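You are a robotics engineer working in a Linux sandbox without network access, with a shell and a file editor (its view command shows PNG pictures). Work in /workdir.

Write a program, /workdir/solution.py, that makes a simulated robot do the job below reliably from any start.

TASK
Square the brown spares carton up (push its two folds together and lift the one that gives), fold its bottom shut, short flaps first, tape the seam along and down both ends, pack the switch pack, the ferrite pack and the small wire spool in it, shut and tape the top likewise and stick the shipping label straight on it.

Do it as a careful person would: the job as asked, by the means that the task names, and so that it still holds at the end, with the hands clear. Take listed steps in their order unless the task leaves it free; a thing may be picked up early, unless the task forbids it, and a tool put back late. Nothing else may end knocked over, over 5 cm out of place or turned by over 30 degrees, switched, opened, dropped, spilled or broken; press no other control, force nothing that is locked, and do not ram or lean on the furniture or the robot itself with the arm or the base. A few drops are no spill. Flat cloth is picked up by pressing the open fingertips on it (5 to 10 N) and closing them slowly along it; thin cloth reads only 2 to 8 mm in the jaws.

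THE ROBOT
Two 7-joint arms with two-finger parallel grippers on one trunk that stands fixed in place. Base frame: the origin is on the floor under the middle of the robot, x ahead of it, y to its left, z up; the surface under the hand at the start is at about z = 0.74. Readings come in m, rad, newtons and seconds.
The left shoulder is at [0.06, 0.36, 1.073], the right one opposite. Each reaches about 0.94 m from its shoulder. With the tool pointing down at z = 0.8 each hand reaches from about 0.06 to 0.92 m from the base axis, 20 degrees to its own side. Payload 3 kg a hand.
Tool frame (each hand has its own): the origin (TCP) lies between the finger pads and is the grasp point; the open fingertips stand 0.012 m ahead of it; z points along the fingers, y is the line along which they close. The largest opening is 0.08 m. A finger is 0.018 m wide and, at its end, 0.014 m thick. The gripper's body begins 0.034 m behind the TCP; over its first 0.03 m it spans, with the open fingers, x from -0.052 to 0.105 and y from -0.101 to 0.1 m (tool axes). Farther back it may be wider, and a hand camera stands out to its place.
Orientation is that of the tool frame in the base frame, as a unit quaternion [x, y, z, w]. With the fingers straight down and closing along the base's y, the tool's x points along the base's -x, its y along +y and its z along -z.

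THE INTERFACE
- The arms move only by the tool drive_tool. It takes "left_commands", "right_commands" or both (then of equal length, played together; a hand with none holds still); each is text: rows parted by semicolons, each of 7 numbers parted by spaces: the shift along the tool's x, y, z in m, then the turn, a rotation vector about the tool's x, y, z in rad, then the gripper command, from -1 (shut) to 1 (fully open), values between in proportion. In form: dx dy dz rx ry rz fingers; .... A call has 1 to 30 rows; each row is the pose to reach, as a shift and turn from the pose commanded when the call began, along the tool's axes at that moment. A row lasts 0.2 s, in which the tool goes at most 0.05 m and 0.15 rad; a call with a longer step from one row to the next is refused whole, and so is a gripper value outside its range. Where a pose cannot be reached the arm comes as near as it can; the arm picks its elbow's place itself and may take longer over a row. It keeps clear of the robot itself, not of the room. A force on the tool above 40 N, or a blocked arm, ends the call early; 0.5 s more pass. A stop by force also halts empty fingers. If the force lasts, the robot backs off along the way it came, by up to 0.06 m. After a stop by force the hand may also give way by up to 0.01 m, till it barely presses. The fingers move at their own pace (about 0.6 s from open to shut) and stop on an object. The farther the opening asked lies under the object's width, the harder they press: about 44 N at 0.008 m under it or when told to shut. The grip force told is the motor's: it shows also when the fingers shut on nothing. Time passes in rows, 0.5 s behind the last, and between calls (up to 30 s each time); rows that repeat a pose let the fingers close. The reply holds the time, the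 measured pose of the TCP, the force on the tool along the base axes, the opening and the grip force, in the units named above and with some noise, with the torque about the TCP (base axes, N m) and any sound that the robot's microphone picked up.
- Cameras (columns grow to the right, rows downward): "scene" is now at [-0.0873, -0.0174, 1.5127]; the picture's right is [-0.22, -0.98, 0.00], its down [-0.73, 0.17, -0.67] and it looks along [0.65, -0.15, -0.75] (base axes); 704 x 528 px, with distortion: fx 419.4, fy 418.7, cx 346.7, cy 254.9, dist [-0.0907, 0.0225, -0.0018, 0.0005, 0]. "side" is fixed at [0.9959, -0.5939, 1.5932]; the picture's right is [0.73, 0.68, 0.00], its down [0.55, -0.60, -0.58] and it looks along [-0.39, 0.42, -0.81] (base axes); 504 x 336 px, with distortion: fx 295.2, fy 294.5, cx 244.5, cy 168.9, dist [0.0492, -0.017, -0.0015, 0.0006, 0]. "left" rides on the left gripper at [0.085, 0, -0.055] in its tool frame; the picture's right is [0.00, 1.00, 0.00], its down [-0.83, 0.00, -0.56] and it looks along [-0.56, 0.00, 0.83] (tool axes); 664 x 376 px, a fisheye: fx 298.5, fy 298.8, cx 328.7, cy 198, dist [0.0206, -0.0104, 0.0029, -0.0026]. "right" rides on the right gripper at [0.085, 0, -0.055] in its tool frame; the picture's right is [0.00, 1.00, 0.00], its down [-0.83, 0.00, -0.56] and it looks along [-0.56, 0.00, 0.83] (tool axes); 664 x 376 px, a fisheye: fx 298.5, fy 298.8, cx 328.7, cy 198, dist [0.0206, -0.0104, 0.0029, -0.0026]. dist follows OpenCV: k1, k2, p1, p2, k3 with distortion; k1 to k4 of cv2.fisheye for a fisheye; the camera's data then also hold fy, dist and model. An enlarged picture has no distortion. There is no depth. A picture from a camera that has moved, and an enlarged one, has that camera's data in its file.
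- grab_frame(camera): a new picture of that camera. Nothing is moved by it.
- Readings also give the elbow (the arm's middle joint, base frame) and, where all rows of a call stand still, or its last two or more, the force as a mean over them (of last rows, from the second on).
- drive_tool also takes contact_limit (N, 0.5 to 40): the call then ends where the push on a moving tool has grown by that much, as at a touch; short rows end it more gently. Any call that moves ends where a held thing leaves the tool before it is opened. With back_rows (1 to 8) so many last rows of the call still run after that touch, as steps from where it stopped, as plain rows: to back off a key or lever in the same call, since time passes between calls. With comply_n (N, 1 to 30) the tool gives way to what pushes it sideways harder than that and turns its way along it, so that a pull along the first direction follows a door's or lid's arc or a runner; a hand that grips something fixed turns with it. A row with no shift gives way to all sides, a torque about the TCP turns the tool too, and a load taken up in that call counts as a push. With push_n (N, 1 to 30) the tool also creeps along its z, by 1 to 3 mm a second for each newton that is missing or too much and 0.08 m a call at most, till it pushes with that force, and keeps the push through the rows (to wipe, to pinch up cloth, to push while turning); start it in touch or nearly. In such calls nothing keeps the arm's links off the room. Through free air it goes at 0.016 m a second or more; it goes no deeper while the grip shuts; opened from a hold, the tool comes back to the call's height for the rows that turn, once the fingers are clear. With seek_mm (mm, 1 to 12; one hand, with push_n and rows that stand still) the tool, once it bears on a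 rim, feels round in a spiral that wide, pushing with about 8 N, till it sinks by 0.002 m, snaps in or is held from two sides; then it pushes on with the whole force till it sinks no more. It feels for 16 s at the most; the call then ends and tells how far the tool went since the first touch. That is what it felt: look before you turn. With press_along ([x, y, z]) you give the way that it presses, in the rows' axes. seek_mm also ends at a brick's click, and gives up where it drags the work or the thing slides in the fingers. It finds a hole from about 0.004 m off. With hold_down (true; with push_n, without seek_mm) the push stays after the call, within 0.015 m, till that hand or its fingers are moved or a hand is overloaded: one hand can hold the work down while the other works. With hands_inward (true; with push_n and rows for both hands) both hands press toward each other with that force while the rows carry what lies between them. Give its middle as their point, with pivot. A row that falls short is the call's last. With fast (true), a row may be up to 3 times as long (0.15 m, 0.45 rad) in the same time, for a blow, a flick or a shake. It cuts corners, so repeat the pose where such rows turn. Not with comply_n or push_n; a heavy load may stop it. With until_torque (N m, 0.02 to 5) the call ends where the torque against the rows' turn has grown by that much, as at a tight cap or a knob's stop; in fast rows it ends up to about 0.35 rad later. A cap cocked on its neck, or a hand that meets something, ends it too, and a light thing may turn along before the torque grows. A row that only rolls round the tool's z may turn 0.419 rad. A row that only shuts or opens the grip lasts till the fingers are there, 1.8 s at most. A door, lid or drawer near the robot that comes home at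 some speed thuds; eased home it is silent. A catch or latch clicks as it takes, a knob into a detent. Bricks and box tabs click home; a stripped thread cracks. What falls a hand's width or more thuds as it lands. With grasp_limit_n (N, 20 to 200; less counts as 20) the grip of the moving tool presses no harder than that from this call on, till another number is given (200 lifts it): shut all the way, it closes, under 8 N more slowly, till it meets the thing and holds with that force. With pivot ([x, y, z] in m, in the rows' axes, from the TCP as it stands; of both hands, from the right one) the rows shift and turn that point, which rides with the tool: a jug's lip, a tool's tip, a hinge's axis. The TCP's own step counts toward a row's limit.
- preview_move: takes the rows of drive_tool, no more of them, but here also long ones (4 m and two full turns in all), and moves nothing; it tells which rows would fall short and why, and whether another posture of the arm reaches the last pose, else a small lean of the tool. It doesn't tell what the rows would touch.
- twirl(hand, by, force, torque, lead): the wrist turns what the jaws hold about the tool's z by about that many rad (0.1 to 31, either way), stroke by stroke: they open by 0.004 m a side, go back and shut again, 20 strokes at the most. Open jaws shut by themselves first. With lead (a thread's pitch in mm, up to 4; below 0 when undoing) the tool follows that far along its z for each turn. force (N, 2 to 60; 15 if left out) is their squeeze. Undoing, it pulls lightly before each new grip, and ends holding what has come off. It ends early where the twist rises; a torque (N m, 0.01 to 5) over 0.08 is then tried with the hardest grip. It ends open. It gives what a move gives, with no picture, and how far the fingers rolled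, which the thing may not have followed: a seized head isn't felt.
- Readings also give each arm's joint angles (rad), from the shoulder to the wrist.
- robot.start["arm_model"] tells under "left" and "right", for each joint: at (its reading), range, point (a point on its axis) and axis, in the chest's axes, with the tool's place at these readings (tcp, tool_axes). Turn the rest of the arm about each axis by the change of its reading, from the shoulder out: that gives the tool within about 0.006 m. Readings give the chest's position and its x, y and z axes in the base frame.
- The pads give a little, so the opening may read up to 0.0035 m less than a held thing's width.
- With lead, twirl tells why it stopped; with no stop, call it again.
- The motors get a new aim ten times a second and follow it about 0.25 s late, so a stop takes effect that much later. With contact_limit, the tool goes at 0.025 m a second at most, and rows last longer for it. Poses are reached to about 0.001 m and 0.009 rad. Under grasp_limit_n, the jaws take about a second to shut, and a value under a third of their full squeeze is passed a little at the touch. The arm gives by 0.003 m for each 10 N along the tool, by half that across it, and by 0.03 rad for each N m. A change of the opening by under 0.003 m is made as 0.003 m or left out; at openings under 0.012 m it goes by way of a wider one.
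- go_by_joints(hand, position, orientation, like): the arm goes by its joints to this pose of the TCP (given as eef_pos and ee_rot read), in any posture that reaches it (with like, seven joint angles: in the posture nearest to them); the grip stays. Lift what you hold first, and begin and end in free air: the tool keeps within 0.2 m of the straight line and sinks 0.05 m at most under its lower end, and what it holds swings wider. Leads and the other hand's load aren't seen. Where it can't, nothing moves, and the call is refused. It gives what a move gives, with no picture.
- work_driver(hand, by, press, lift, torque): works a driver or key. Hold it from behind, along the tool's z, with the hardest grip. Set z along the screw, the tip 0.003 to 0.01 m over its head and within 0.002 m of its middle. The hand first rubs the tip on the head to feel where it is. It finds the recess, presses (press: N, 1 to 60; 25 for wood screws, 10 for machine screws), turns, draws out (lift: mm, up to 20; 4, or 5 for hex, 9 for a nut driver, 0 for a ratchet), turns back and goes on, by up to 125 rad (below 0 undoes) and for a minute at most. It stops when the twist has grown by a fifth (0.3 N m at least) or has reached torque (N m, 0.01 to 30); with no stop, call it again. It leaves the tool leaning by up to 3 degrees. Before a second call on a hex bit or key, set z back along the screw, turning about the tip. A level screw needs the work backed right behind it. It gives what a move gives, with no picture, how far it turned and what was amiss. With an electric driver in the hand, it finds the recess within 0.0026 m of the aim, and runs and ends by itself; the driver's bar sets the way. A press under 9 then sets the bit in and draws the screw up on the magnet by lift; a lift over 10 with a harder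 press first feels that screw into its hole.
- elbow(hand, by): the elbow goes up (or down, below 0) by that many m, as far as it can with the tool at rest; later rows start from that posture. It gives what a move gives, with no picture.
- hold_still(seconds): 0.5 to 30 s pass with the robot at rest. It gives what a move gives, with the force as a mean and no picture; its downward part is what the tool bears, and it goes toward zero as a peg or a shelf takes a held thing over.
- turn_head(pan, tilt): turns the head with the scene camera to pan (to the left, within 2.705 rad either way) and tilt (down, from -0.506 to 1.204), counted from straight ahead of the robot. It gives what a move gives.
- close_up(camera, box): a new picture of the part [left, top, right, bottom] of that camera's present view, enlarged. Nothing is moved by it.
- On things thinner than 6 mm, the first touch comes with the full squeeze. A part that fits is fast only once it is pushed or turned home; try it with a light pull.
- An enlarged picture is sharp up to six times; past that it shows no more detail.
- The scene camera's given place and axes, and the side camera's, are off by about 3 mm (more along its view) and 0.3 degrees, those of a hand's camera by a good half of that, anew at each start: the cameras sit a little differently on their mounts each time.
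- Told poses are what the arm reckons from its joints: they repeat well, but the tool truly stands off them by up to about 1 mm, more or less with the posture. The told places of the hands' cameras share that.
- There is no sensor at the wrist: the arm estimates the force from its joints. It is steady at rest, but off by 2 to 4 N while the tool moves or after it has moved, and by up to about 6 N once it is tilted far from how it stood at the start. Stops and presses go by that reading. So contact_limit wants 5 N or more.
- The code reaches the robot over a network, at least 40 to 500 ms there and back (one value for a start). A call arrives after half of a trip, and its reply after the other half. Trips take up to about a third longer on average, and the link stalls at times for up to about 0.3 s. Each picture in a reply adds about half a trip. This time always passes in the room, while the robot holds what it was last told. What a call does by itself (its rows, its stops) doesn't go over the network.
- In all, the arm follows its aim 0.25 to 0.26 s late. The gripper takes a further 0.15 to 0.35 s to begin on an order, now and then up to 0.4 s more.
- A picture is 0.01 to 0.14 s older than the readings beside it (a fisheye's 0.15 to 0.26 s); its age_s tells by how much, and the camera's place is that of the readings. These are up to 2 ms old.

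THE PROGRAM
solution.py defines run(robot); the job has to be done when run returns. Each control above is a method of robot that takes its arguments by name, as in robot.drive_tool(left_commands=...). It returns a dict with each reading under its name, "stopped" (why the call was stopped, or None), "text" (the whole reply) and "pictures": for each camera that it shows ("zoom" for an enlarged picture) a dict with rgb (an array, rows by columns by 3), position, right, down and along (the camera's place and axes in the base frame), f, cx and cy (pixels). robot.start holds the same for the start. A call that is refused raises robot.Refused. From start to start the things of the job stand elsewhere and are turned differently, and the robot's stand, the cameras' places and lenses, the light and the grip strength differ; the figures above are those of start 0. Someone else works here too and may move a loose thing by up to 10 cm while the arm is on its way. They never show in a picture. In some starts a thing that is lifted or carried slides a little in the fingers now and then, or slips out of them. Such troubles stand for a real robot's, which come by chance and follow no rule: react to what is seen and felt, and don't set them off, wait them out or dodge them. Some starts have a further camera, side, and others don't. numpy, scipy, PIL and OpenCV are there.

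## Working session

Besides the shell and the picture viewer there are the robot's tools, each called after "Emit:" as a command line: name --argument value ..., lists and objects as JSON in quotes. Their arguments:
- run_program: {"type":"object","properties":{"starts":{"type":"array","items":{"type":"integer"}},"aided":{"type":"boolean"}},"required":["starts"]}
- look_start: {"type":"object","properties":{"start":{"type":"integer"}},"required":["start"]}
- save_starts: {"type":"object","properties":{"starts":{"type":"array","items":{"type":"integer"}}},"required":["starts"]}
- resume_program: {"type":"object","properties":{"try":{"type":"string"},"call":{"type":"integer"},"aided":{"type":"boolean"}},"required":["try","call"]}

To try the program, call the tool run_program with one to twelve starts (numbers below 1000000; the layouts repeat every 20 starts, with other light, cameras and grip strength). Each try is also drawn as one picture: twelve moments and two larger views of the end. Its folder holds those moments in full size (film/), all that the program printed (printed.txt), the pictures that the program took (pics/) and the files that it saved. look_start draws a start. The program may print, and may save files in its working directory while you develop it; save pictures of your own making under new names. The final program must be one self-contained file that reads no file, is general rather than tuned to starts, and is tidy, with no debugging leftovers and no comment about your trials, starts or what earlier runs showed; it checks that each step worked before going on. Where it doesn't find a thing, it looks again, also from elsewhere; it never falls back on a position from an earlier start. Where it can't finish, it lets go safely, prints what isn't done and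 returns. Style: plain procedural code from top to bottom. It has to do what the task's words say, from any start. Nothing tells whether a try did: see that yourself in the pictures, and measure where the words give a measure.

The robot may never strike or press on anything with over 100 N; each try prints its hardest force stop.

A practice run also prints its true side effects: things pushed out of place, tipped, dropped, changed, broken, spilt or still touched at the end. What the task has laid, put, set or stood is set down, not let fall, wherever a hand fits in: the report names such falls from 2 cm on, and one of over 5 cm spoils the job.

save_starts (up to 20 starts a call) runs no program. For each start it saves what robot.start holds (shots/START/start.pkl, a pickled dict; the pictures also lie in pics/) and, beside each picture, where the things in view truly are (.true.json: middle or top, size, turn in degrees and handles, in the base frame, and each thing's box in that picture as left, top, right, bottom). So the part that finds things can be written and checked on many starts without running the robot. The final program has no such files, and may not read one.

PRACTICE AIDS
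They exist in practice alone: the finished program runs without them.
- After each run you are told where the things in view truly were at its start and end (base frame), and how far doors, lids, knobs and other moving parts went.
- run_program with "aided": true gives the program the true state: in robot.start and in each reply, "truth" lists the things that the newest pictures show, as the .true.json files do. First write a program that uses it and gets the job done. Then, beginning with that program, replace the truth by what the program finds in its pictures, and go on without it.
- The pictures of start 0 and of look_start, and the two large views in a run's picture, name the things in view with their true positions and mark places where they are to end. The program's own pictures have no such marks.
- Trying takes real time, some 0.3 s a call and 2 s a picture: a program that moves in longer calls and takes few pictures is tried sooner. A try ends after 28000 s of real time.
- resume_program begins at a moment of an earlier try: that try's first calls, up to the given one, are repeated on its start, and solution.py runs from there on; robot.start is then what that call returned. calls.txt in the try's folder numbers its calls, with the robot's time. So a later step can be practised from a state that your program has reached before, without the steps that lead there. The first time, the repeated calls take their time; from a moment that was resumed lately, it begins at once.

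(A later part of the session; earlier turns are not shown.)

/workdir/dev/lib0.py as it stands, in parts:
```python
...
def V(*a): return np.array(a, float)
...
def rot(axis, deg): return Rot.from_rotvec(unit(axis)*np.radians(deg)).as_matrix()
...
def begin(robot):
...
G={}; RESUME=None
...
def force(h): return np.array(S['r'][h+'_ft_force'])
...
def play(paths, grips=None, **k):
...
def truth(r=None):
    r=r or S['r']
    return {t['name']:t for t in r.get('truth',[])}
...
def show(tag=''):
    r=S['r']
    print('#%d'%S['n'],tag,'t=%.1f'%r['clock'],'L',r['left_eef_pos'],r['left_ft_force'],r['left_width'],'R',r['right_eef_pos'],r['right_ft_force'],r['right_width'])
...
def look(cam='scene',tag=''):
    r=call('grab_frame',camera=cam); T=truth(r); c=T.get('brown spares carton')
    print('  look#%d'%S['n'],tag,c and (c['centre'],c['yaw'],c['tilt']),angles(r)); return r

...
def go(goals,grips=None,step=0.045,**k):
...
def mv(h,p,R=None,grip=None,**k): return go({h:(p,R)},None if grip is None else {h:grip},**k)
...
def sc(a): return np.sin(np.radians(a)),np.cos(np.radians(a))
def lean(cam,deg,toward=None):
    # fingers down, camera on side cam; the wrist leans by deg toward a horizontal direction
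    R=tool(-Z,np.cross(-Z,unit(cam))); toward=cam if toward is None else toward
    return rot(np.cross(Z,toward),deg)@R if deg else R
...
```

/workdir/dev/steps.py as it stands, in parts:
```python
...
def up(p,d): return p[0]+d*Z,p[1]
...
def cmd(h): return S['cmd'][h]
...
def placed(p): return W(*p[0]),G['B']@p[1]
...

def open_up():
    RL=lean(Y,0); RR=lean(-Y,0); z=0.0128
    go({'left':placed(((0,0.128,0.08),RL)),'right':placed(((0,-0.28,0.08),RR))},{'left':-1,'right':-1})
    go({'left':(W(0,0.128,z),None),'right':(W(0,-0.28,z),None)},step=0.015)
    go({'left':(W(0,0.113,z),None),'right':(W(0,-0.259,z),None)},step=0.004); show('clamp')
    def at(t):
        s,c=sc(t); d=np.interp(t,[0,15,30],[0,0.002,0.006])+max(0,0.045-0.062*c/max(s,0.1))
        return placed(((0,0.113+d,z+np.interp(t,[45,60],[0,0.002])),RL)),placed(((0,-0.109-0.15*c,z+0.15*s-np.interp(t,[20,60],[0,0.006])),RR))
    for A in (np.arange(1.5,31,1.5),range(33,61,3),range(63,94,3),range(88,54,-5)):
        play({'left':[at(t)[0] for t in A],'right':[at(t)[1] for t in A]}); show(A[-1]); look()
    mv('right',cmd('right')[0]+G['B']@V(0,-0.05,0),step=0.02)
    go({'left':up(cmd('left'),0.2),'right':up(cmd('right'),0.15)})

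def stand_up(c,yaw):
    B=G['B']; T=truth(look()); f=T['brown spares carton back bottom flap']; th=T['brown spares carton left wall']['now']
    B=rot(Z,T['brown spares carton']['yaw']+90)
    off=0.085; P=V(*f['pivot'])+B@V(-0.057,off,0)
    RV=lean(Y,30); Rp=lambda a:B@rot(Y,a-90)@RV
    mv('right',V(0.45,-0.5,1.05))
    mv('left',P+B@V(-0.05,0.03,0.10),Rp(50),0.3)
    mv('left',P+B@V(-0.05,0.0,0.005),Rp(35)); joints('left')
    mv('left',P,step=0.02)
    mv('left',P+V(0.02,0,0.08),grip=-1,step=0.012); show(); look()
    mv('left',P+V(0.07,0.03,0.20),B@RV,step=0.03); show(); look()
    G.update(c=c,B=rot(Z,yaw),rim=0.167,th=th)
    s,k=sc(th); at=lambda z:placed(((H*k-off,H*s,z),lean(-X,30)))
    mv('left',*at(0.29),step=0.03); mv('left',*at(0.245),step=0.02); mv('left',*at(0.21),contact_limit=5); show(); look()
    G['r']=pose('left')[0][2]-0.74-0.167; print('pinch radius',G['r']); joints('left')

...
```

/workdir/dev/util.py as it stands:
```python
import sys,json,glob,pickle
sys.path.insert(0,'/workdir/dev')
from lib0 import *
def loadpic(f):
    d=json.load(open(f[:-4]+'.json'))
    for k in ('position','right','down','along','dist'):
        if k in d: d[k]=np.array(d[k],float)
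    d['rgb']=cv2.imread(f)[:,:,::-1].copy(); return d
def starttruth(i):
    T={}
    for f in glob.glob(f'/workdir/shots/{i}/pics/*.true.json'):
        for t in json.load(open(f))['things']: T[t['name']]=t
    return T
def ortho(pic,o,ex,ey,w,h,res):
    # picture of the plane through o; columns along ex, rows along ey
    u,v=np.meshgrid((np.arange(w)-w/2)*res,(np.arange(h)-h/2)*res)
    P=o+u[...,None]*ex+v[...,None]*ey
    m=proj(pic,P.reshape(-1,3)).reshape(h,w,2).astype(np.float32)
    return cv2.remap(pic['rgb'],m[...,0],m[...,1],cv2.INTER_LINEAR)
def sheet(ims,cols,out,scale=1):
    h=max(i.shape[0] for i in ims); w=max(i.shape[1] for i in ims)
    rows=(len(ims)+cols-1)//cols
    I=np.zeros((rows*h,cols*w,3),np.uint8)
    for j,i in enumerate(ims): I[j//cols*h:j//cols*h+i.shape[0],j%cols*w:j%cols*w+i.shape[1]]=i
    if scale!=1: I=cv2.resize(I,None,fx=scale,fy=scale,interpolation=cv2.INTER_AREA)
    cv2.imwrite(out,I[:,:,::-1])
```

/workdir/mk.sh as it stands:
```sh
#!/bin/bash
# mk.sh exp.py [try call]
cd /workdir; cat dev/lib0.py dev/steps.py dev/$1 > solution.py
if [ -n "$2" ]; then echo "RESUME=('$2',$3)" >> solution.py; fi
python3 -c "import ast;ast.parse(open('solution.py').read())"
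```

View /workdir/start0/pics/000_scene.png

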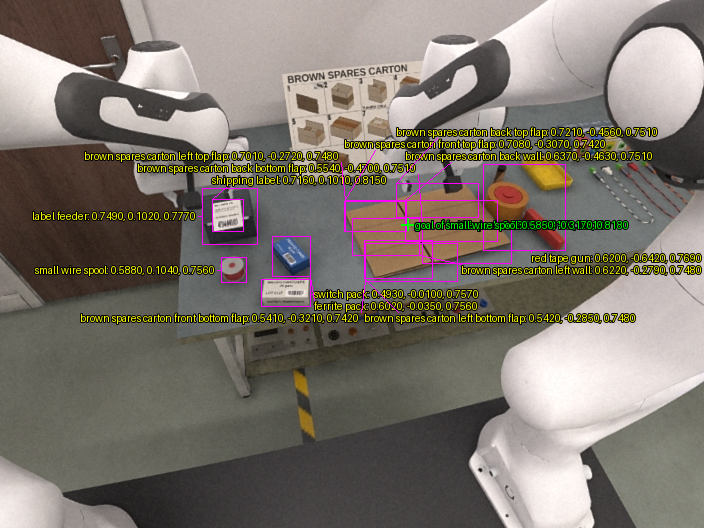

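View /workdir/runs/031_start16/film.png

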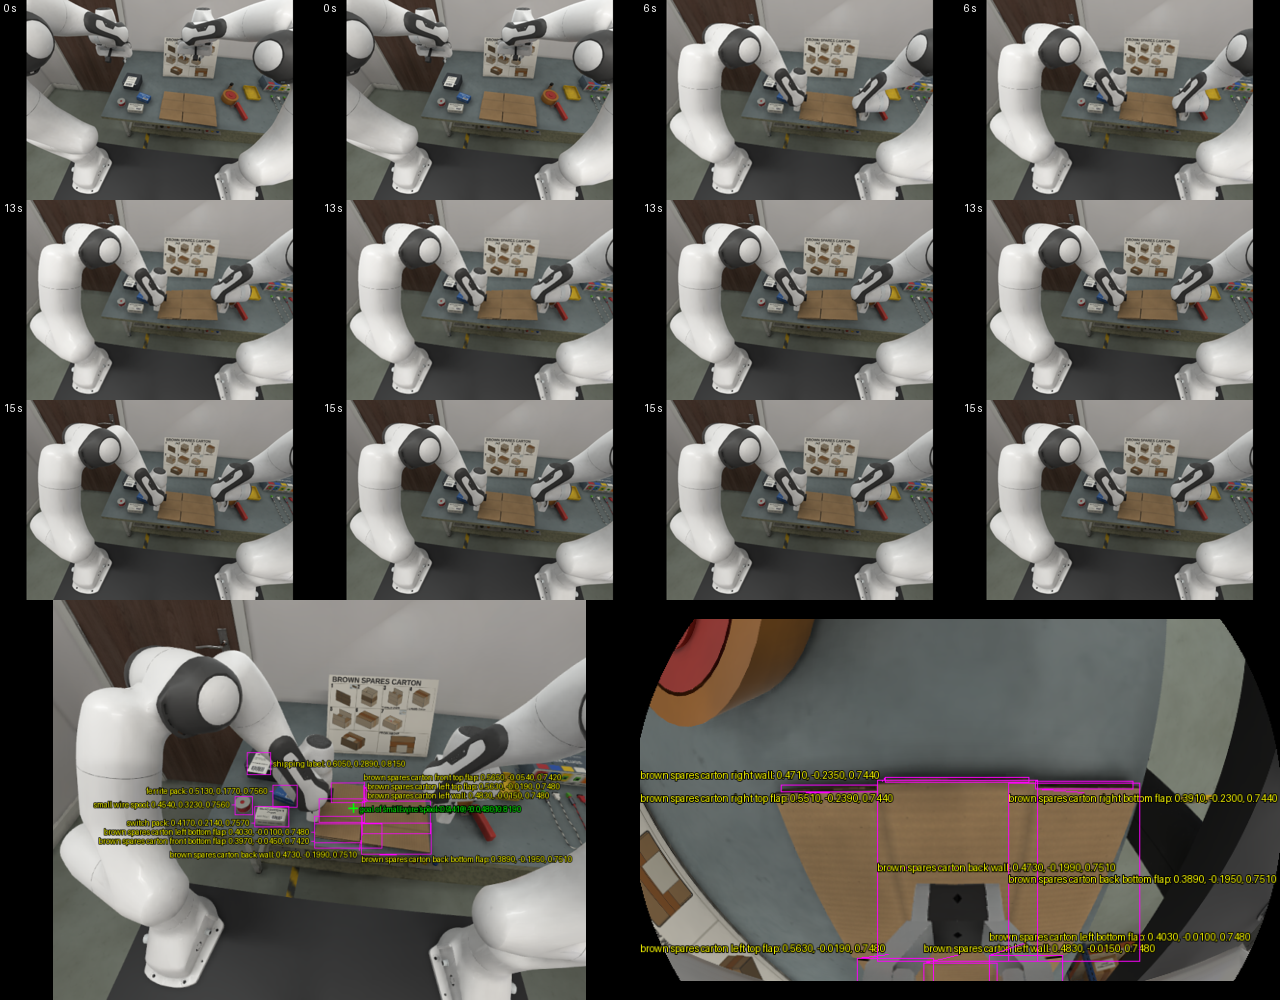

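```bash
cd /workdir; cat runs/01[0-3]*/printed.txt | head -120; python3 - <<'E'
import sys; sys.path.insert(0,'dev')
from util import *
for s in (11,16):
    T=starttruth(s)
    for n,t in T.items():
        if 'carton' in n: print(s,{k:v for k,v in t.items() if k not in('box',)})
E
```

```text
#15  t=33.6 L [0.5523, -0.2439, 0.8657] [1.9, -0.2, 0.8] 0.0 R [0.5663, -0.3209, 1.0252] [-0.4, 2.3, -2.1] 0.0218
   >> ['stopped in row 2 (right hand): the force on the to']
#17 30 t=37.9 L [0.5525, -0.2435, 0.8656] [1.7, 1.2, 1.0] 0.0 R [0.4935, -0.3352, 0.9382] [-0.3, 2.2, -1.8] 0.0218
[ 0.04   -0.17    0.0212]
#18  t=39.7 L [0.5524, -0.2434, 0.8658] [1.8, 1.2, 1.0] 0.0 R [0.4934, -0.3352, 0.9368] [-2.3, 0.7, 14.2] 0.0218
   q right [-0.188, 0.398, -0.253, 2.335, 1.283, 1.801, -0.18] torque [-0.43, -0.52, 0.02] gripF 26.9
#19  t=42.2 L [0.5524, -0.2435, 0.8657] [1.8, 1.1, 1.0] 0.0 R [0.4347, -0.3315, 0.9348] [0.8, 0.7, 8.9] 0.0222
   q right [-0.206, 0.305, -0.281, 2.501, 1.215, 1.782, -0.265] torque [-0.27, -0.86, -0.04] gripF 27.2
  look#22  None bb=0 bt=0 bw=178 fb=0 ft=0 lb=0 lt=0 lw=2 rt=0 rw=2
#23  t=46.2 L [0.5525, -0.2436, 0.8655] [1.7, 1.2, 0.9] 0.0 R [0.4329, -0.3312, 0.9566] [-2.1, 0.8, -2.8] 0.0218
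   >> ['stopped in row 3 (right hand): the force on the to']
#27 60 t=52.1 L [0.5524, -0.2435, 0.8657] [1.7, 0.8, 0.5] 0.0 R [0.4139, -0.3301, 0.8777] [1.0, 1.2, -1.1] 0.0218
[ 0.04   -0.17    0.0158]
#28  t=53.8 L [0.5524, -0.2435, 0.8657] [1.8, 0.9, 0.4] 0.0 R [0.4144, -0.3304, 0.8729] [-0.9, 1.6, 4.9] 0.0218
   q right [-0.253, 0.476, -0.234, 2.48, 1.204, 1.747, -0.97] torque [-0.39, -0.91, -0.05] gripF 27.5
#29  t=56.4 L [0.5525, -0.2435, 0.8656] [1.8, 0.9, 0.4] 0.0 R [0.3547, -0.3261, 0.8707] [2.4, -0.4, 5.3] 0.0222
   q right [-0.276, 0.424, -0.269, 2.623, 1.133, 1.719, -1.065] torque [-0.35, -1.01, 0.16] gripF 27.0
  look#32  None bb=0 bt=0 bw=178 fb=-0 ft=0 lt=0 lw=2 rb=0 rt=0 rw=2
#33  t=60.2 L [0.5525, -0.2436, 0.8656] [1.7, 1.3, 0.3] 0.0 R [0.3533, -0.3259, 0.8943] [-0.5, 1.9, -3.2] 0.0218
   >> ['stopped in row 2 (right hand): the force on the to']
#37 0 t=67.0 L [0.5526, -0.2435, 0.8657] [1.0, 1.6, 0.4] 0.0 R [0.5881, -0.3422, 0.9484] [-0.9, 0.9, -0.1] 0.0218
[ 0.04   -0.17    0.0237]
#38  t=68.8 L [0.5523, -0.2435, 0.8658] [1.0, 1.4, 0.2] 0.0 R [0.589, -0.3428, 0.9482] [-0.7, 0.5, 13.8] 0.0218
   q right [-0.197, 0.539, -0.197, 2.047, 1.37, 1.813, 0.494] torque [-0.3, 0.4, -0.27] gripF 26.7
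#39  t=71.5 L [0.5523, -0.2434, 0.8658] [0.9, 1.4, 0.2] 0.0 R [0.5301, -0.3385, 0.9482] [1.8, 1.6, 20.8] 0.0218
   q right [-0.206, 0.433, -0.216, 2.236, 1.316, 1.808, 0.4] torque [0.02, -0.01, -0.06] gripF 27.3
  look#42  None bb=0 bt=0 bw=178 fb=-0 ft=0 lb=0 lt=0 lw=2 rt=0 rw=2
#43  t=75.4 L [0.5525, -0.2436, 0.8655] [0.9, 1.4, 0.0] 0.0 R [0.5272, -0.3384, 0.9655] [-1.7, 0.9, -3.5] 0.0218
   >> ['stopped in row 2 (right hand): the force on the to']
#47 -30 t=81.0 L [0.5526, -0.2436, 0.8656] [1.8, 1.2, 0.2] 0.0 R [0.6767, -0.3489, 0.9106] [-0.4, 2.4, -2.3] 0.0218
[ 0.04   -0.17    0.0279]
#48  t=82.8 L [0.5525, -0.2435, 0.8657] [1.8, 1.2, 0.2] 0.0 R [0.6782, -0.3492, 0.9083] [1.0, 0.9, 8.1] 0.0218
   q right [-0.22, 0.812, -0.143, 1.681, 1.438, 1.805, 1.133] torque [-0.38, 0.61, -0.23] gripF 26.9
#49  t=85.4 L [0.5525, -0.2435, 0.8656] [2.1, 1.3, 0.1] 0.0 R [0.619, -0.3446, 0.906] [4.6, 2.7, 8.6] 0.0222
   q right [-0.222, 0.691, -0.157, 1.911, 1.396, 1.798, 1.014] torque [-0.1, 0.76, -0.11] gripF 27.5
  look#52  ([0.474, -0.156, 0.746], -95.0, 2) bb=0 bt=0 bw=178 fb=-0 ft=0 lt=0 lw=2 rt=0 rw=2
#53  t=89.2 L [0.5526, -0.2436, 0.8655] [1.9, 1.2, 0.0] 0.0 R [0.6161, -0.3444, 0.927] [-1.3, 2.9, -2.3] 0.0218
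   >> ['stopped in row 2 (right hand): the force on the to']
#17 20 t=35.2 L [0.4499, 0.3001, 1.05] [1.4, 0.0, 0.4] 0.0 R [0.5094, -0.1313, 0.9467] [-1.0, 1.2, -1.4] 0.0218
[0.01   0.035  0.0216]
#18  t=36.9 L [0.4496, 0.3002, 1.0501] [1.5, 0.0, 0.3] 0.0 R [0.5097, -0.13, 0.9462] [-3.5, 0.8, 12.5] 0.0218
#20  t=44.1 L [0.4497, 0.3001, 1.0501] [0.8, 0.5, 0.4] 0.0 R [0.4399, -0.1254, 0.9457] [0.1, 2.9, 9.9] 0.0218
   q right [0.094, 0.19, -0.007, 2.63, 1.719, 1.524, -0.052] torque [-0.4, -0.23, 0.06] gripF 27.2
#23  t=47.5 L [0.45, 0.3001, 1.05] [0.9, -0.2, 0.3] 0.0 R [0.439, -0.1263, 0.977] [0.2, 1.7, -3.3] 0.0218
  look#26  ([0.528, -0.166, 0.742], -94.0, 0) bb=0 bw=178 fb=-0 ft=0 lb=0 lt=0 lw=2 rb=-0 rw=2
   >> ['stopped in row 2 (right hand): the force on the to']
#29 -20 t=55.2 L [0.4499, 0.3001, 1.05] [1.2, -0.4, 0.9] 0.0 R [0.5953, -0.1375, 0.9241] [-0.2, 2.4, -2.0] 0.0218
[-0.03    0.035   0.0225]
#30  t=56.9 L [0.4498, 0.3002, 1.05] [1.3, -0.4, 0.8] 0.0 R [0.5967, -0.1368, 0.9232] [4.0, 2.2, 9.1] 0.0218
#32  t=63.2 L [0.4498, 0.3002, 1.05] [1.3, -0.4, 0.9] 0.0 R [0.5473, -0.1336, 0.9229] [4.0, -0.1, 10.4] 0.0218
   q right [0.047, 0.44, 0.003, 2.29, 1.679, 1.517, 0.763] torque [-0.75, 0.19, -0.1] gripF 27.0
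#35  t=66.6 L [0.45, 0.3001, 1.05] [1.3, -0.3, 0.9] 0.0 R [0.5451, -0.1334, 0.9541] [-0.4, 1.5, -1.9] 0.0218
  look#38  ([0.5, -0.158, 0.742], -83.0, 0) bb=0 bt=0 bw=178 fb=0 ft=0 lb=0 lt=0 lw=2 rt=-0
   >> ['stopped in row 2 (right hand): the force on the to']
#41 45 t=74.8 L [0.4498, 0.3001, 1.05] [1.0, 0.0, 0.8] 0.0 R [0.4542, -0.1267, 0.9143] [-0.7, 2.4, -0.3] 0.0218
[0.03   0.035  0.0197]
#42  t=76.5 L [0.4497, 0.3002, 1.0501] [1.1, 0.1, 0.8] 0.0 R [0.4545, -0.1265, 0.9121] [-1.0, 3.8, 7.4] 0.0218
#44  t=83.6 L [0.4498, 0.3001, 1.0501] [1.0, 0.4, 0.5] 0.0 R [0.3848, -0.1221, 0.911] [-0.3, 3.7, 5.4] 0.0222
   q right [0.063, 0.227, 0.044, 2.744, 1.742, 1.531, -0.651] torque [-0.63, -0.65, -0.28] gripF 27.0
#47  t=87.1 L [0.45, 0.3001, 1.05] [1.2, 0.4, -0.1] 0.0 R [0.3842, -0.1225, 0.9442] [0.0, 1.5, -3.1] 0.0218
  look#50  ([0.5, -0.158, 0.742], -83.0, 0) bb=0 bw=178 fb=0 ft=0 lb=0 lt=0 lw=2 rb=-0 rw=2
#2  t=5.6 L [0.5367, -0.0382, 0.7527] [1.7, 0.3, 0.8] 0.0 R [0.5088, -0.446, 0.7532] [0.5, -1.5, 1.2] 0.0
#3  t=8.1 L [0.538, -0.0458, 0.7534] [0.9, 18.0, 4.5] 0.0 R [0.5096, -0.4317, 0.7536] [-0.5, -19.3, -1.9] 0.0
#4  t=15.1 L [0.5384, -0.0448, 0.7529] [1.7, 19.3, 4.2] 0.0 R [0.5114, -0.41, 0.8309] [-0.4, -17.0, 5.0] 0.0
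  look#5  ([0.529, -0.164, 0.742], -94.0, 0) bt=0 bw=148 fb=0 ft=0 lb=0 lt=0 lw=32 rb=-0 rt=-0 rw=32
#6  t=16.9 L [0.5379, -0.0433, 0.753] [1.4, 9.9, 1.9] 0.0 R [0.5118, -0.4092, 0.8305] [-0.8, -14.6, 4.0] 0.0
#7 35 t=18.6 L [0.5379, -0.0429, 0.7529] [1.3, 10.7, 2.1] 0.0 R [0.5123, -0.4017, 0.8414] [-1.6, -11.4, 5.9] 0.0
  look#8  ([0.529, -0.162, 0.742], -94.0, 0) bt=0 bw=143 fb=0 ft=0 lb=0 lt=0 lw=37 rb=-0 rt=-0 rw=37
#9 40 t=21.0 L [0.5381, -0.0427, 0.7526] [1.4, 11.0, 1.8] 0.0 R [0.5128, -0.3924, 0.8521] [2.1, -9.9, 5.4] 0.0
  look#10  ([0.529, -0.162, 0.742], -94.0, 0) bt=0 bw=137 fb=0 ft=0 lb=0 lt=0 lw=43 rb=-0 rt=-0 rw=43
#11 45 t=23.4 L [0.5376, -0.0436, 0.7525] [1.3, 9.4, 1.0] 0.0 R [0.5134, -0.3831, 0.8614] [1.8, -9.1, 3.4] 0.0
  look#12  ([0.529, -0.164, 0.742], -94.0, 0) bt=0 bw=131 fb=0 ft=0 lb=0 lt=0 lw=49 rb=-0 rt=-0 rw=49
#13 50 t=25.8 L [0.5383, -0.0445, 0.7548] [1.6, 11.6, 6.0] 0.0 R [0.5133, -0.3751, 0.8689] [-0.9, -12.6, 2.2] 0.0
  look#14  ([0.529, -0.165, 0.742], -94.0, 0) bb=0 bt=0 bw=126 ft=0 lb=0 lt=0 lw=54 rb=-0 rt=-0 rw=54
#15 55 t=28.3 L [0.539, -0.042, 0.7564] [-1.8, 18.1, 10.5] 0.0 R [0.5139, -0.3655, 0.8764] [0.5, -16.4, 0.9] 0.0
  look#16  ([0.529, -0.166, 0.742], -94.0, 0) bb=0 bt=0 bw=122 ft=0 lb=0 lt=0 lw=58 rb=-0 rt=-0 rw=58
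#17 60 t=30.8 L [0.5405, -0.0402, 0.759] [-0.4, 22.6, 15.4] 0.0 R [0.5148, -0.3559, 0.8839] [1.0, -17.0, 3.3] 0.0
  look#18  ([0.53, -0.169, 0.742], -95.0, 0) bb=0 bt=0 bw=116 ft=0 lb=0 lt=0 lw=64 rb=-0 rt=-0 rw=64
#19 65 t=33.2 L [0.5421, -0.0383, 0.7609] [0.6, 27.7, 19.0] 0.0 R [0.5158, -0.3443, 0.8906] [-0.1, -20.7, 4.9] 0.0
  look#20  ([0.53, -0.174, 0.742], -95.0, 0) bb=0 bt=0 bw=109 ft=0 lb=0 lt=0 lw=71 rb=-0 rt=-0 rw=71
#21 70 t=35.6 L [0.54, -0.0423, 0.7563] [3.3, 15.8, 10.4] 0.0 R [0.5179, -0.3288, 0.8994] [0.4, -8.7, 11.2] 0.0
  look#22  ([0.528, -0.202, 0.742], -94.0, 0) bb=0 bt=0 bw=92 fb=0 lb=0 lt=0 lw=88 rb=-0 rt=-0 rw=88
#23 75 t=38.0 L [0.5379, -0.043, 0.7521] [1.6, 11.0, 2.7] 0.0 R [0.5177, -0.3175, 0.8982] [-0.8, -12.7, 2.2] 0.0
  look#24  ([0.525, -0.222, 0.742], -94.0, 0) bb=0 bt=0 bw=80 ft=0 lb=0 lt=0 lw=100 rb=-0 rt=-0 rw=100
#27 65 t=42.1 L [0.5363, -0.0472, 0.7529] [1.5, 0.6, 0.6] 0.0 R [0.5161, -0.338, 0.8892] [2.0, -2.2, -0.7] 0.0
  look#28  ([0.525, -0.21, 0.742], -94.0, 0) bb=0 bt=0 bw=92 ft=0 lb=0 lt=0 lw=88 rb=-0 rt=-0 rw=88
#29 55 t=45.0 L [0.536, -0.0471, 0.7531] [1.4, 0.2, 0.6] 0.0 R [0.5147, -0.3617, 0.8839] [-2.2, -3.5, 17.9] 0.0
  look#30  ([0.525, -0.208, 0.742], -94.0, 0) bb=0 bt=0 bw=102 ft=0 lb=0 lt=0 lw=78 rb=-0 rt=-0 rw=78
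#31 45 t=47.8 L [0.5363, -0.0471, 0.7532] [0.9, 1.8, 1.4] 0.0 R [0.5128, -0.3813, 0.8597] [1.3, -3.2, 2.5] 0.0
  look#32  ([0.527, -0.175, 0.742], -94.0, 0) bb=0 bt=0 bw=125 ft=0 lb=0 lt=0 lw=55 rb=-0 rt=-0 rw=55
#33 35 t=50.7 L [0.5363, -0.0473, 0.7529] [0.9, 0.4, 0.7] 0.0 R [0.5116, -0.3975, 0.8388] [0.4, 0.1, 0.3] 0.0
  look#34  ([0.528, -0.168, 0.742], -94.0, 0) bb=0 bt=0 bw=136 ft=0 lb=0 lt=0 lw=44 rb=-0 rt=-0 rw=44
#35 25 t=53.5 L [0.5363, -0.0472, 0.7529] [1.4, 0.3, 0.8] 0.0 R [0.511, -0.4103, 0.8165] [-0.3, 0.6, 0.2] 0.0
  look#36  ([0.528, -0.168, 0.742], -94.0, 0) bt=0 bw=136 fb=0 ft=0 lb=0 lt=0 lw=44 rb=-0 rt=-0 rw=44
#37 15 t=56.4 L [0.5362, -0.0472, 0.7529] [1.7, 0.0, 0.2] 0.0 R [0.5101, -0.4198, 0.7918] [1.7, -1.5, 0.3] 0.0
  look#38  ([0.528, -0.168, 0.742], -94.0, 0) bb=0 bw=144 fb=0 ft=0 lb=0 lt=0 lw=36 rb=-0 rt=-0 rw=36
#25  t=40.2 L [0.5376, -0.0446, 0.7529] [2.8, 9.0, 2.7] 0.0 R [0.5172, -0.3205, 0.8981] [0.9, -6.8, 1.2] 0.0
  look#26  ([0.525, -0.222, 0.742], -94.0, 0) bb=0 bt=0 bw=80 ft=0 lb=0 lt=0 lw=100 rb=-0 rt=-0 rw=100
#27  t=42.4 L [0.5368, -0.0462, 0.7534] [2.8, 5.5, 1.8] 0.0 R [0.5168, -0.3243, 0.8982] [0.2, -4.6, -1.8] 0.0
  look#28  ([0.524, -0.224, 0.742], -94.0, 0) bb=0 bt=0 bw=81 ft=0 lb=0 lt=0 lw=99 rb=-0 rt=-0 rw=99
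#29  t=44.6 L [0.5365, -0.047, 0.7527] [0.3, 2.3, 0.9] 0.0 R [0.5164, -0.334, 0.8983] [0.2, -0.6, -0.9] 0.0
  look#30  ([0.525, -0.212, 0.742], -94.0, 0) bb=0 bt=0 bw=90 ft=0 lb=0 lt=0 lw=90 rb=-0 rt=-0 rw=90
#31  t=46.9 L [0.5364, -0.0472, 0.7529] [0.4, 1.7, 0.4] 0.0 R [0.5155, -0.3437, 0.898] [1.8, -1.2, -1.4] 0.0
  look#32  ([0.525, -0.207, 0.742], -94.0, 0) bb=0 bt=0 bw=96 ft=0 lb=0 lt=0 lw=84 rb=-0 rt=-0 rw=84
#33  t=49.5 L [0.5363, -0.0473, 0.7528] [0.2, 1.3, 0.5] 0.0 R [0.5137, -0.3733, 0.8979] [3.4, 0.0, -1.3] 0.0
  look#34  ([0.526, -0.194, 0.742], -94.0, 0) bb=0 bt=0 bw=134 fb=0 lb=0 lt=0 lw=46 rb=-0 rt=-0 rw=46
#35  t=52.4 L [0.5364, -0.0475, 0.9532] [-0.2, 0.3, -0.7] 0.0 R [0.5137, -0.3732, 0.8978] [2.9, 0.2, -2.5] 0.0
  look#36  ([0.526, -0.194, 0.742], -94.0, 0) bb=0 bt=0 bw=134 ft=0 lb=0 lt=0 lw=46 rb=-0 rt=-0 rw=46
  look#38  ([0.526, -0.194, 0.742], -94.0, 0) bb=0 bt=0 bw=134 ft=0 lb=0 lt=0 lw=46 rb=-0 rt=-0 rw=46
  look#39  ([0.526, -0.194, 0.742], -94.0, 0) bb=0 bt=0 bw=134 ft=0 lb=0 lt=0 lw=46 rb=-0 rt=-0 rw=46
{'name': 'brown spares carton back bottom flap', 'centre': [0.435, -0.292, 0.853], 'handles': [[0.403, -0.326, 0.853]], 'moves': 'turns', 'axis': [-0.07, -1.0, 0.0], 'pivot': [0.473, -0.295, 0.853], 'now': 0.0, 'shut_open': [90.0, 0.0]}
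#43 0.016 t=74.4 L [0.5365, -0.0475, 0.9528] [1.3, 1.2, 1.1] 0.0 R [0.4131, -0.291, 0.8693] [2.0, 0.4, 0.6] 0.0
  look#44  ([0.526, -0.194, 0.742], -94.0, 0) bb=0 bt=0 bw=134 fb=0 lb=0 lt=0 lw=46 rb=-0 rt=-0 rw=46
#46 0.01 t=78.0 L [0.5365, -0.0475, 0.9528] [1.3, 1.1, 1.2] 0.0 R [0.4131, -0.291, 0.8629] [0.2, -0.4, -0.5] 0.0
  look#47  ([0.527, -0.192, 0.742], -95.0, 0) bb=0 bt=0 bw=136 fb=0 lb=0 lt=0 lw=44 rb=-0 rt=-0 rw=44
#49 0.0 t=81.5 L [0.5365, -0.0475, 0.9528] [1.3, 1.1, 1.2] 0.0 R [0.413, -0.2909, 0.8534] [1.8, -0.5, 0.6] 0.0
  look#50  ([0.53, -0.187, 0.742], -96.0, 0) bb=0 bt=0 bw=141 fb=0 lb=0 lt=0 lw=39 rb=-0 rt=-0 rw=39
#52 -0.01 t=85.3 L [0.5365, -0.0475, 0.9528] [1.5, 1.1, 1.3] 0.0 R [0.4129, -0.2911, 0.8434] [0.6, -0.1, 0.5] 0.0
  look#53  ([0.533, -0.183, 0.742], -98.0, 0) bb=0 bt=0 bw=146 fb=0 lb=0 lt=0 lw=34 rb=-0 rt=-0 rw=34
#55 -0.02 t=88.9 L [0.5365, -0.0475, 0.9528] [1.5, 1.2, 1.2] 0.0 R [0.4128, -0.2912, 0.8328] [0.1, -0.5, 1.4] 0.0
11 {'name': 'brown spares carton', 'centre': [0.528, -0.166, 0.742], 'size': [0.22, 0.091, 0.004], 'yaw': -94.0, 'tilt': 0, 'foot_top_z': [0.74, 0.743]}
11 {'name': 'brown spares carton inside', 'top': [0.489, -0.164, 0.818], 'size': [0.208, 0.138], 'yaw': -94.0}
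11 {'name': 'brown spares carton back bottom flap', 'centre': [0.434, -0.31, 0.751], 'handles': [[0.401, -0.343, 0.751]], 'moves': 'turns', 'axis': [-0.07, -1.0, 0.0], 'pivot': [0.472, -0.313, 0.751], 'now': 0.0, 'shut_open': [90.0, 0.0]}
11 {'name': 'brown spares carton front bottom flap', 'centre': [0.445, -0.16, 0.742], 'handles': [[0.418, -0.123, 0.742]], 'moves': 'turns', 'axis': [0.07, 1.0, 0.0], 'pivot': [0.483, -0.163, 0.742], 'now': 0.0, 'shut_open': [90.0, 0.0]}
11 {'name': 'brown spares carton left bottom flap', 'centre': [0.451, -0.126, 0.748], 'handles': [[0.42, -0.147, 0.749]], 'moves': 'turns', 'axis': [-0.07, -1.0, 0.03], 'pivot': [0.489, -0.128, 0.748], 'now': 0.0, 'shut_open': [90.0, 0.0]}
11 {'name': 'brown spares carton back wall', 'centre': [0.517, -0.316, 0.751], 'moves': 'turns', 'axis': [-1.0, 0.07, 0.0], 'pivot': [0.509, -0.426, 0.749], 'now': 178.0, 'shut_open': [90.0, 0.0]}
11 {'name': 'brown spares carton left wall', 'centre': [0.531, -0.131, 0.748], 'moves': 'turns', 'axis': [-1.0, 0.07, 0.0], 'pivot': [0.525, -0.206, 0.749], 'now': 2.0, 'shut_open': [90.0, 0.0]}
11 {'name': 'brown spares carton right bottom flap', 'centre': [0.435, -0.345, 0.744], 'handles': [[0.407, -0.319, 0.744]], 'moves': 'turns', 'axis': [0.07, 1.0, -0.03], 'pivot': [0.473, -0.348, 0.744], 'now': -0.0, 'shut_open': [90.0, 0.0]}
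11 {'name': 'brown spares carton right wall', 'centre': [0.515, -0.351, 0.744], 'moves': 'turns', 'axis': [-1.0, 0.07, 0.0], 'pivot': [0.52, -0.276, 0.743], 'now': 2.0, 'shut_open': [90.0, 0.0]}
11 {'name': 'brown spares carton back top flap', 'centre': [0.601, -0.322, 0.751], 'handles': [[0.631, -0.324, 0.751]], 'moves': 'turns', 'axis': [0.07, 1.0, 0.0], 'pivot': [0.563, -0.319, 0.751], 'now': 0.0, 'shut_open': [90.0, 0.0]}
11 {'name': 'brown spares carton left top flap', 'centre': [0.611, -0.137, 0.748], 'handles': [[0.64, -0.139, 0.748]], 'moves': 'turns', 'axis': [0.07, 1.0, -0.03], 'pivot': [0.572, -0.134, 0.748], 'now': 0.0, 'shut_open': [90.0, 0.0]}
16 {'name': 'brown spares carton', 'centre': [0.479, -0.062, 0.742], 'size': [0.22, 0.091, 0.004], 'yaw': -93.0, 'tilt': 0, 'foot_top_z': [0.74, 0.743]}
16 {'name': 'brown spares carton inside', 'top': [0.44, -0.06, 0.818], 'size': [0.208, 0.138], 'yaw': -93.0}
16 {'name': 'carton leaflet', 'centre': [0.88, -0.137, 0.873], 'size': [0.42, 0.193, 0.265], 'yaw': -86.0, 'tilt': 0, 'foot_top_z': [0.74, 1.005]}
16 {'name': 'brown spares carton front top flap', 'centre': [0.563, -0.066, 0.742], 'handles': [[0.593, -0.068, 0.742]], 'moves': 'turns', 'axis': [-0.05, -1.0, 0.0], 'pivot': [0.525, -0.064, 0.742], 'now': 0.0, 'shut_open': [90.0, 0.0]}
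16 {'name': 'brown spares carton left top flap', 'centre': [0.561, -0.031, 0.748], 'handles': [[0.591, -0.032, 0.748]], 'moves': 'turns', 'axis': [0.05, 1.0, -0.03], 'pivot': [0.523, -0.029, 0.748], 'now': 0.0, 'shut_open': [90.0, 0.0]}
16 {'name': 'brown spares carton back top flap', 'centre': [0.555, -0.216, 0.751], 'handles': [[0.585, -0.217, 0.751]], 'moves': 'turns', 'axis': [0.05, 1.0, 0.0], 'pivot': [0.517, -0.214, 0.751], 'now': 0.0, 'shut_open': [90.0, 0.0]}
16 {'name': 'brown spares carton left wall', 'centre': [0.481, -0.027, 0.748], 'moves': 'turns', 'axis': [-1.0, 0.05, 0.0], 'pivot': [0.477, -0.102, 0.749], 'now': 2.0, 'shut_open': [90.0, 0.0]}
16 {'name': 'brown spares carton back wall', 'centre': [0.472, -0.211, 0.751], 'moves': 'turns', 'axis': [-1.0, 0.05, 0.0], 'pivot': [0.466, -0.321, 0.749], 'now': 178.0, 'shut_open': [90.0, 0.0]}
16 {'name': 'brown spares carton left bottom flap', 'centre': [0.401, -0.022, 0.748], 'handles': [[0.37, -0.045, 0.749]], 'moves': 'turns', 'axis': [-0.05, -1.0, 0.03], 'pivot': [0.44, -0.024, 0.748], 'now': 0.0, 'shut_open': [90.0, 0.0]}
16 {'name': 'brown spares carton front bottom flap', 'centre': [0.396, -0.057, 0.742], 'handles': [[0.368, -0.02, 0.742]], 'moves': 'turns', 'axis': [0.05, 1.0, 0.0], 'pivot': [0.434, -0.059, 0.742], 'now': 0.0, 'shut_open': [90.0, 0.0]}
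16 {'name': 'brown spares carton back bottom flap', 'centre': [0.388, -0.207, 0.751], 'handles': [[0.356, -0.241, 0.751]], 'moves': 'turns', 'axis': [-0.05, -1.0, 0.0], 'pivot': [0.426, -0.209, 0.751], 'now': 0.0, 'shut_open': [90.0, 0.0]}
```

```bash
cd /workdir
cat > dev/e21.py <<'E'
def run(robot):
    begin(robot)
    c=truth(robot.start)['brown spares carton']; o=V(*c['centre'][:2],0.74)
    G.update(c=o,B=rot(Z,c['yaw']+90))
    def edge(y,z,side,l):
        R=lean(side*Y,l); return placed((V(0,y,z)-R@V(-0.0088,0,0.012),R))
    go({'left':edge(0.12,0.07,1,0),'right':edge(-0.272,0.07,-1,0)},{'left':-1,'right':-1})
    for lL,zL,lR,zR,sq in [(0,.001,0,.001,.005),(6,.0025,0,.001,.005),(8,.0035,0,.001,.005),(8,.0035,8,.0085,.005),(8,.0035,0,.008,.005),(0,.001,8,.0085,.005),(8,.005,8,.007,.005),(0,.001,0,.001,.002)]:
        go({'left':edge(0.118,zL,1,lL),'right':edge(-0.268,zR,-1,lR)},step=0.015)
        go({'left':edge(0.11-sq,zL,1,lL),'right':edge(-0.26+sq,zR,-1,lR)},step=0.004)
        play({'right':[edge(-0.26+sq+0.001*k/6,zR+0.002*k,-1,lR) for k in range(1,7)]})
        print((lL,zL,lR,zR,sq),force('left'),force('right')); look()
        go({'left':edge(0.111,zL,1,lL),'right':edge(-0.26+sq,zR,-1,lR)},step=0.004)
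        go({'left':edge(0.118,zL,1,lL),'right':edge(-0.268,zR,-1,lR)},step=0.004); look()
E
./mk.sh e21.py
```

```text
(no output)
```

Emit:
run_program --starts '[16]' --aided true

```text
start 16: the program ran to its end; ended at 81 s after 57 calls; force stops 0; side effects: none; picture: runs/032_start16/film.png
truly, at the start (base frame, m): brown spares carton middle [0.479, -0.062, 0.742], turned -93.0 degrees; switch pack middle [0.417, 0.214, 0.757], turned -89.0 degrees; brown spares carton inside top [0.44, -0.06, 0.818], turned -93.0 degrees; ferrite pack middle [0.513, 0.177, 0.756], turned -108.0 degrees; small wire spool middle [0.454, 0.323, 0.756], turned 88.0 degrees; shipping label middle [0.605, 0.289, 0.815], turned -95.0 degrees; label feeder middle [0.638, 0.286, 0.777], turned -95.0 degrees; carton leaflet middle [0.88, -0.137, 0.873], turned -86.0 degrees; brown spares carton front top flap middle [0.563, -0.066, 0.742], turned to 0.0 degrees (shut 90.0, open 0.0); brown spares carton left top flap middle [0.561, -0.031, 0.748], turned to 0.0 degrees (shut 90.0, open 0.0); brown spares carton back top flap middle [0.555, -0.216, 0.751], turned to 0.0 degrees (shut 90.0, open 0.0); brown spares carton left wall middle [0.481, -0.027, 0.748], turned to 2.0 degrees (shut 90.0, open 0.0); brown spares carton back wall middle [0.472, -0.211, 0.751], turned to 178.0 degrees (shut 90.0, open 0.0); brown spares carton left bottom flap middle [0.401, -0.022, 0.748], turned to 0.0 degrees (shut 90.0, open 0.0); brown spares carton front bottom flap middle [0.396, -0.057, 0.742], turned to 0.0 degrees (shut 90.0, open 0.0); brown spares carton back bottom flap middle [0.388, -0.207, 0.751], turned to 0.0 degrees (shut 90.0, open 0.0)
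truly, at the end (base frame, m): brown spares carton middle [0.48, -0.061, 0.742], turned -93.0 degrees; switch pack middle [0.417, 0.214, 0.757], turned -89.0 degrees; brown spares carton inside top [0.441, -0.059, 0.818], turned -93.0 degrees; ferrite pack middle [0.513, 0.177, 0.756], turned -108.0 degrees; small wire spool middle [0.454, 0.323, 0.756], turned 88.0 degrees; shipping label middle [0.605, 0.289, 0.815], turned -95.0 degrees; brown spares carton left wall middle [0.482, -0.026, 0.748], turned to 2.0 degrees (shut 90.0, open 0.0); brown spares carton right wall middle [0.471, -0.246, 0.744], turned to 2.0 degrees (shut 90.0, open 0.0); brown spares carton left bottom flap middle [0.402, -0.022, 0.748], turned to 0.0 degrees (shut 90.0, open 0.0); brown spares carton left top flap middle [0.562, -0.03, 0.748], turned to 0.0 degrees (shut 90.0, open 0.0); brown spares carton right bottom flap middle [0.391, -0.242, 0.744], turned to -0.0 degrees (shut 90.0, open 0.0); brown spares carton right top flap middle [0.551, -0.25, 0.744], turned to 0.0 degrees (shut 90.0, open 0.0); brown spares carton back wall middle [0.472, -0.211, 0.751], turned to 178.0 degrees (shut 90.0, open 0.0); red tape gun middle [0.55, -0.449, 0.769], turned 13.0 degrees; brown spares carton front bottom flap middle [0.396, -0.057, 0.742], turned to 0.0 degrees (shut 90.0, open 0.0); brown spares carton front top flap middle [0.564, -0.065, 0.742], turned to 0.0 degrees (shut 90.0, open 0.0)
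truly, parts that move: brown spares carton front top flap turns from 90 (shut) to 0 (open) degrees: 0 at the start, 0 to 0 on the way, 0 at the end; brown spares carton left top flap turns from 90 (shut) to 0 (open) degrees: 0 at the start, 0 to 0 on the way, 0 at the end; brown spares carton back top flap turns from 90 (shut) to 0 (open) degrees: 0 at the start, 0 to 0 on the way, 0 at the end; brown spares carton left wall turns from 90 (shut) to 0 (open) degrees: 2 at the start, 2 to 6.8 on the way, 2 at the end; brown spares carton back wall turns from 90 (shut) to 0 (open) degrees: 178 at the start, 173.2 to 178 on the way, 178 at the end; brown spares carton left bottom flap turns from 90 (shut) to 0 (open) degrees: 0 at the start, 0 to 0 on the way, 0 at the end; brown spares carton front bottom flap turns from 90 (shut) to 0 (open) degrees: 0 at the start, 0 to 0 on the way, 0 at the end; brown spares carton back bottom flap turns from 90 (shut) to 0 (open) degrees: 0 at the start, 0 to 0 on the way, 0 at the end
(0, 0.001, 0, 0.001, 0.005) [ 1.  15.2  1.6] [  0.7 -15.   -0.6]
  look#5  ([0.48, -0.061, 0.744], -93.0, 1) bb=0 bt=0 bw=178 fb=0 ft=0 lb=0 lt=0 lw=2
  look#8  ([0.48, -0.06, 0.742], -93.0, 0) bb=0 bt=0 bw=178 fb=-0 ft=-0 lb=0 lt=0 lw=2
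(6, 0.0025, 0, 0.001, 0.005) [-0.1 14.9  2.8] [ -0.3 -14.    1.7]
  look#12  ([0.48, -0.062, 0.744], -93.0, 1) bb=0 bt=0 bw=178 fb=0 ft=0 lb=0 lt=0 lw=2
  look#15  ([0.48, -0.06, 0.742], -93.0, 0) bb=0 bt=0 bw=178 fb=0 ft=-0 lb=0 lt=0 lw=2
(8, 0.0035, 0, 0.001, 0.005) [ 0.5 15.2  0.6] [  0.7 -13.8   0. ]
  look#19  ([0.48, -0.061, 0.744], -93.0, 1) bb=0 bt=0 bw=178 fb=0 ft=0 lb=0 lt=0 lw=2
  look#22  ([0.48, -0.06, 0.742], -93.0, 0) bb=0 bt=0 bw=178 fb=-0 ft=-0 lb=0 lt=0 lw=2
(8, 0.0035, 8, 0.0085, 0.005) [ 0.5 12.5 -1.3] [  1.  -11.    1.5]
  look#26  ([0.48, -0.062, 0.742], -93.0, 0) bb=0 bt=0 bw=173 fb=0 ft=0 lb=0 lt=0 lw=7 rb=-0
  look#29  ([0.48, -0.06, 0.742], -93.0, 0) bb=0 bt=0 bw=178 fb=0 ft=0 lb=0 lt=0 lw=2
(8, 0.0035, 0, 0.008, 0.005) [ 1.6 13.3 -1.6] [  1.7 -12.1   0.4]
  look#33  ([0.479, -0.062, 0.742], -93.0, 0) bb=0 bt=0 bw=174 fb=0 ft=0 lb=0 lt=0 lw=6 rb=-0
  look#36  ([0.479, -0.06, 0.742], -93.0, 0) bb=0 bt=0 bw=178 fb=0 ft=0 lb=0 lt=0 lw=2
(0, 0.001, 8, 0.0085, 0.005) [ 1.4 14.1  1. ] [ -1.1 -12.    1. ]
  look#40  ([0.48, -0.062, 0.742], -93.0, 0) bb=0 bt=0 bw=173 fb=0 ft=0 lb=0 lt=0 lw=7 rb=-0
  look#43  ([0.48, -0.06, 0.742], -93.0, 0) bb=0 bt=0 bw=178 fb=0 ft=0 lb=0 lt=0 lw=2
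(8, 0.005, 8, 0.007, 0.005) [ 1.  14.1 -0.9] [ -0.5 -11.9   1.3]
  look#47  ([0.481, -0.062, 0.742], -93.0, 0) bb=0 bt=0 bw=174 fb=0 ft=0 lb=0 lt=0 lw=6 rb=-0
  look#50  ([0.48, -0.06, 0.742], -93.0, 0) bb=0 bt=0 bw=178 fb=0 ft=0 lb=0 lt=0 lw=2
(0, 0.001, 0, 0.001, 0.002) [ 0.2  6.5 -0.2] [ 1.  -6.3  0.2]
  look#54  ([0.48, -0.062, 0.745], -93.0, 1) bb=0 bt=0 bw=178 fb=0 ft=0 lb=0 lt=0 lw=2
  look#57  ([0.48, -0.061, 0.742], -93.0, 0) bb=0 bt=0 bw=178 fb=0 ft=0 lb=0 lt=0 lw=2
```

```bash
cd /workdir
python3 - <<'E'
import re
s=open('dev/steps.py').read()
a=s.index('def open_up'); b=s.index('def stand_up')
s=s[:a]+'''def edge(y,z,side,l):
    R=lean(side*Y,l); return placed((V(0,y,z)-R@V(-0.0088,0,0.012),R))
def open_up():
    go({'left':edge(0.12,0.07,1,0),'right':edge(-0.272,0.07,-1,0)},{'left':-1,'right':-1})
    go({'left':edge(0.12,0.003,1,6),'right':edge(-0.27,0.008,-1,4)},step=0.015)
    def at(t):
        s,c=sc(t); d=np.interp(t,[0,15,30],[0,0.0,0.001])+max(0,0.034-0.068*c/max(s,0.1))
        return edge(0.105+d,0.003,1,6),edge(-0.105-0.15*c,0.003+0.15*s-np.interp(t,[20,50],[0,0.013]),-1,np.interp(t,[20,50],[4,0]))
    go({'left':at(2)[0],'right':at(2)[1]},step=0.004); show('clamp')
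    for A in (np.arange(3,31,1.5),range(33,61,3),range(63,94,3),range(88,54,-5)):
        play({'left':[at(t)[0] for t in A],'right':[at(t)[1] for t in A]}); show(A[-1]); look()
    mv('right',cmd('right')[0]+G['B']@V(0,-0.05,0),step=0.02)
    go({'left':up(cmd('left'),0.2),'right':up(cmd('right'),0.15)})

'''+s[b:]
open('dev/steps.py','w').write(s)
E
./mk.sh e20.py
```

```text
(no output)
```

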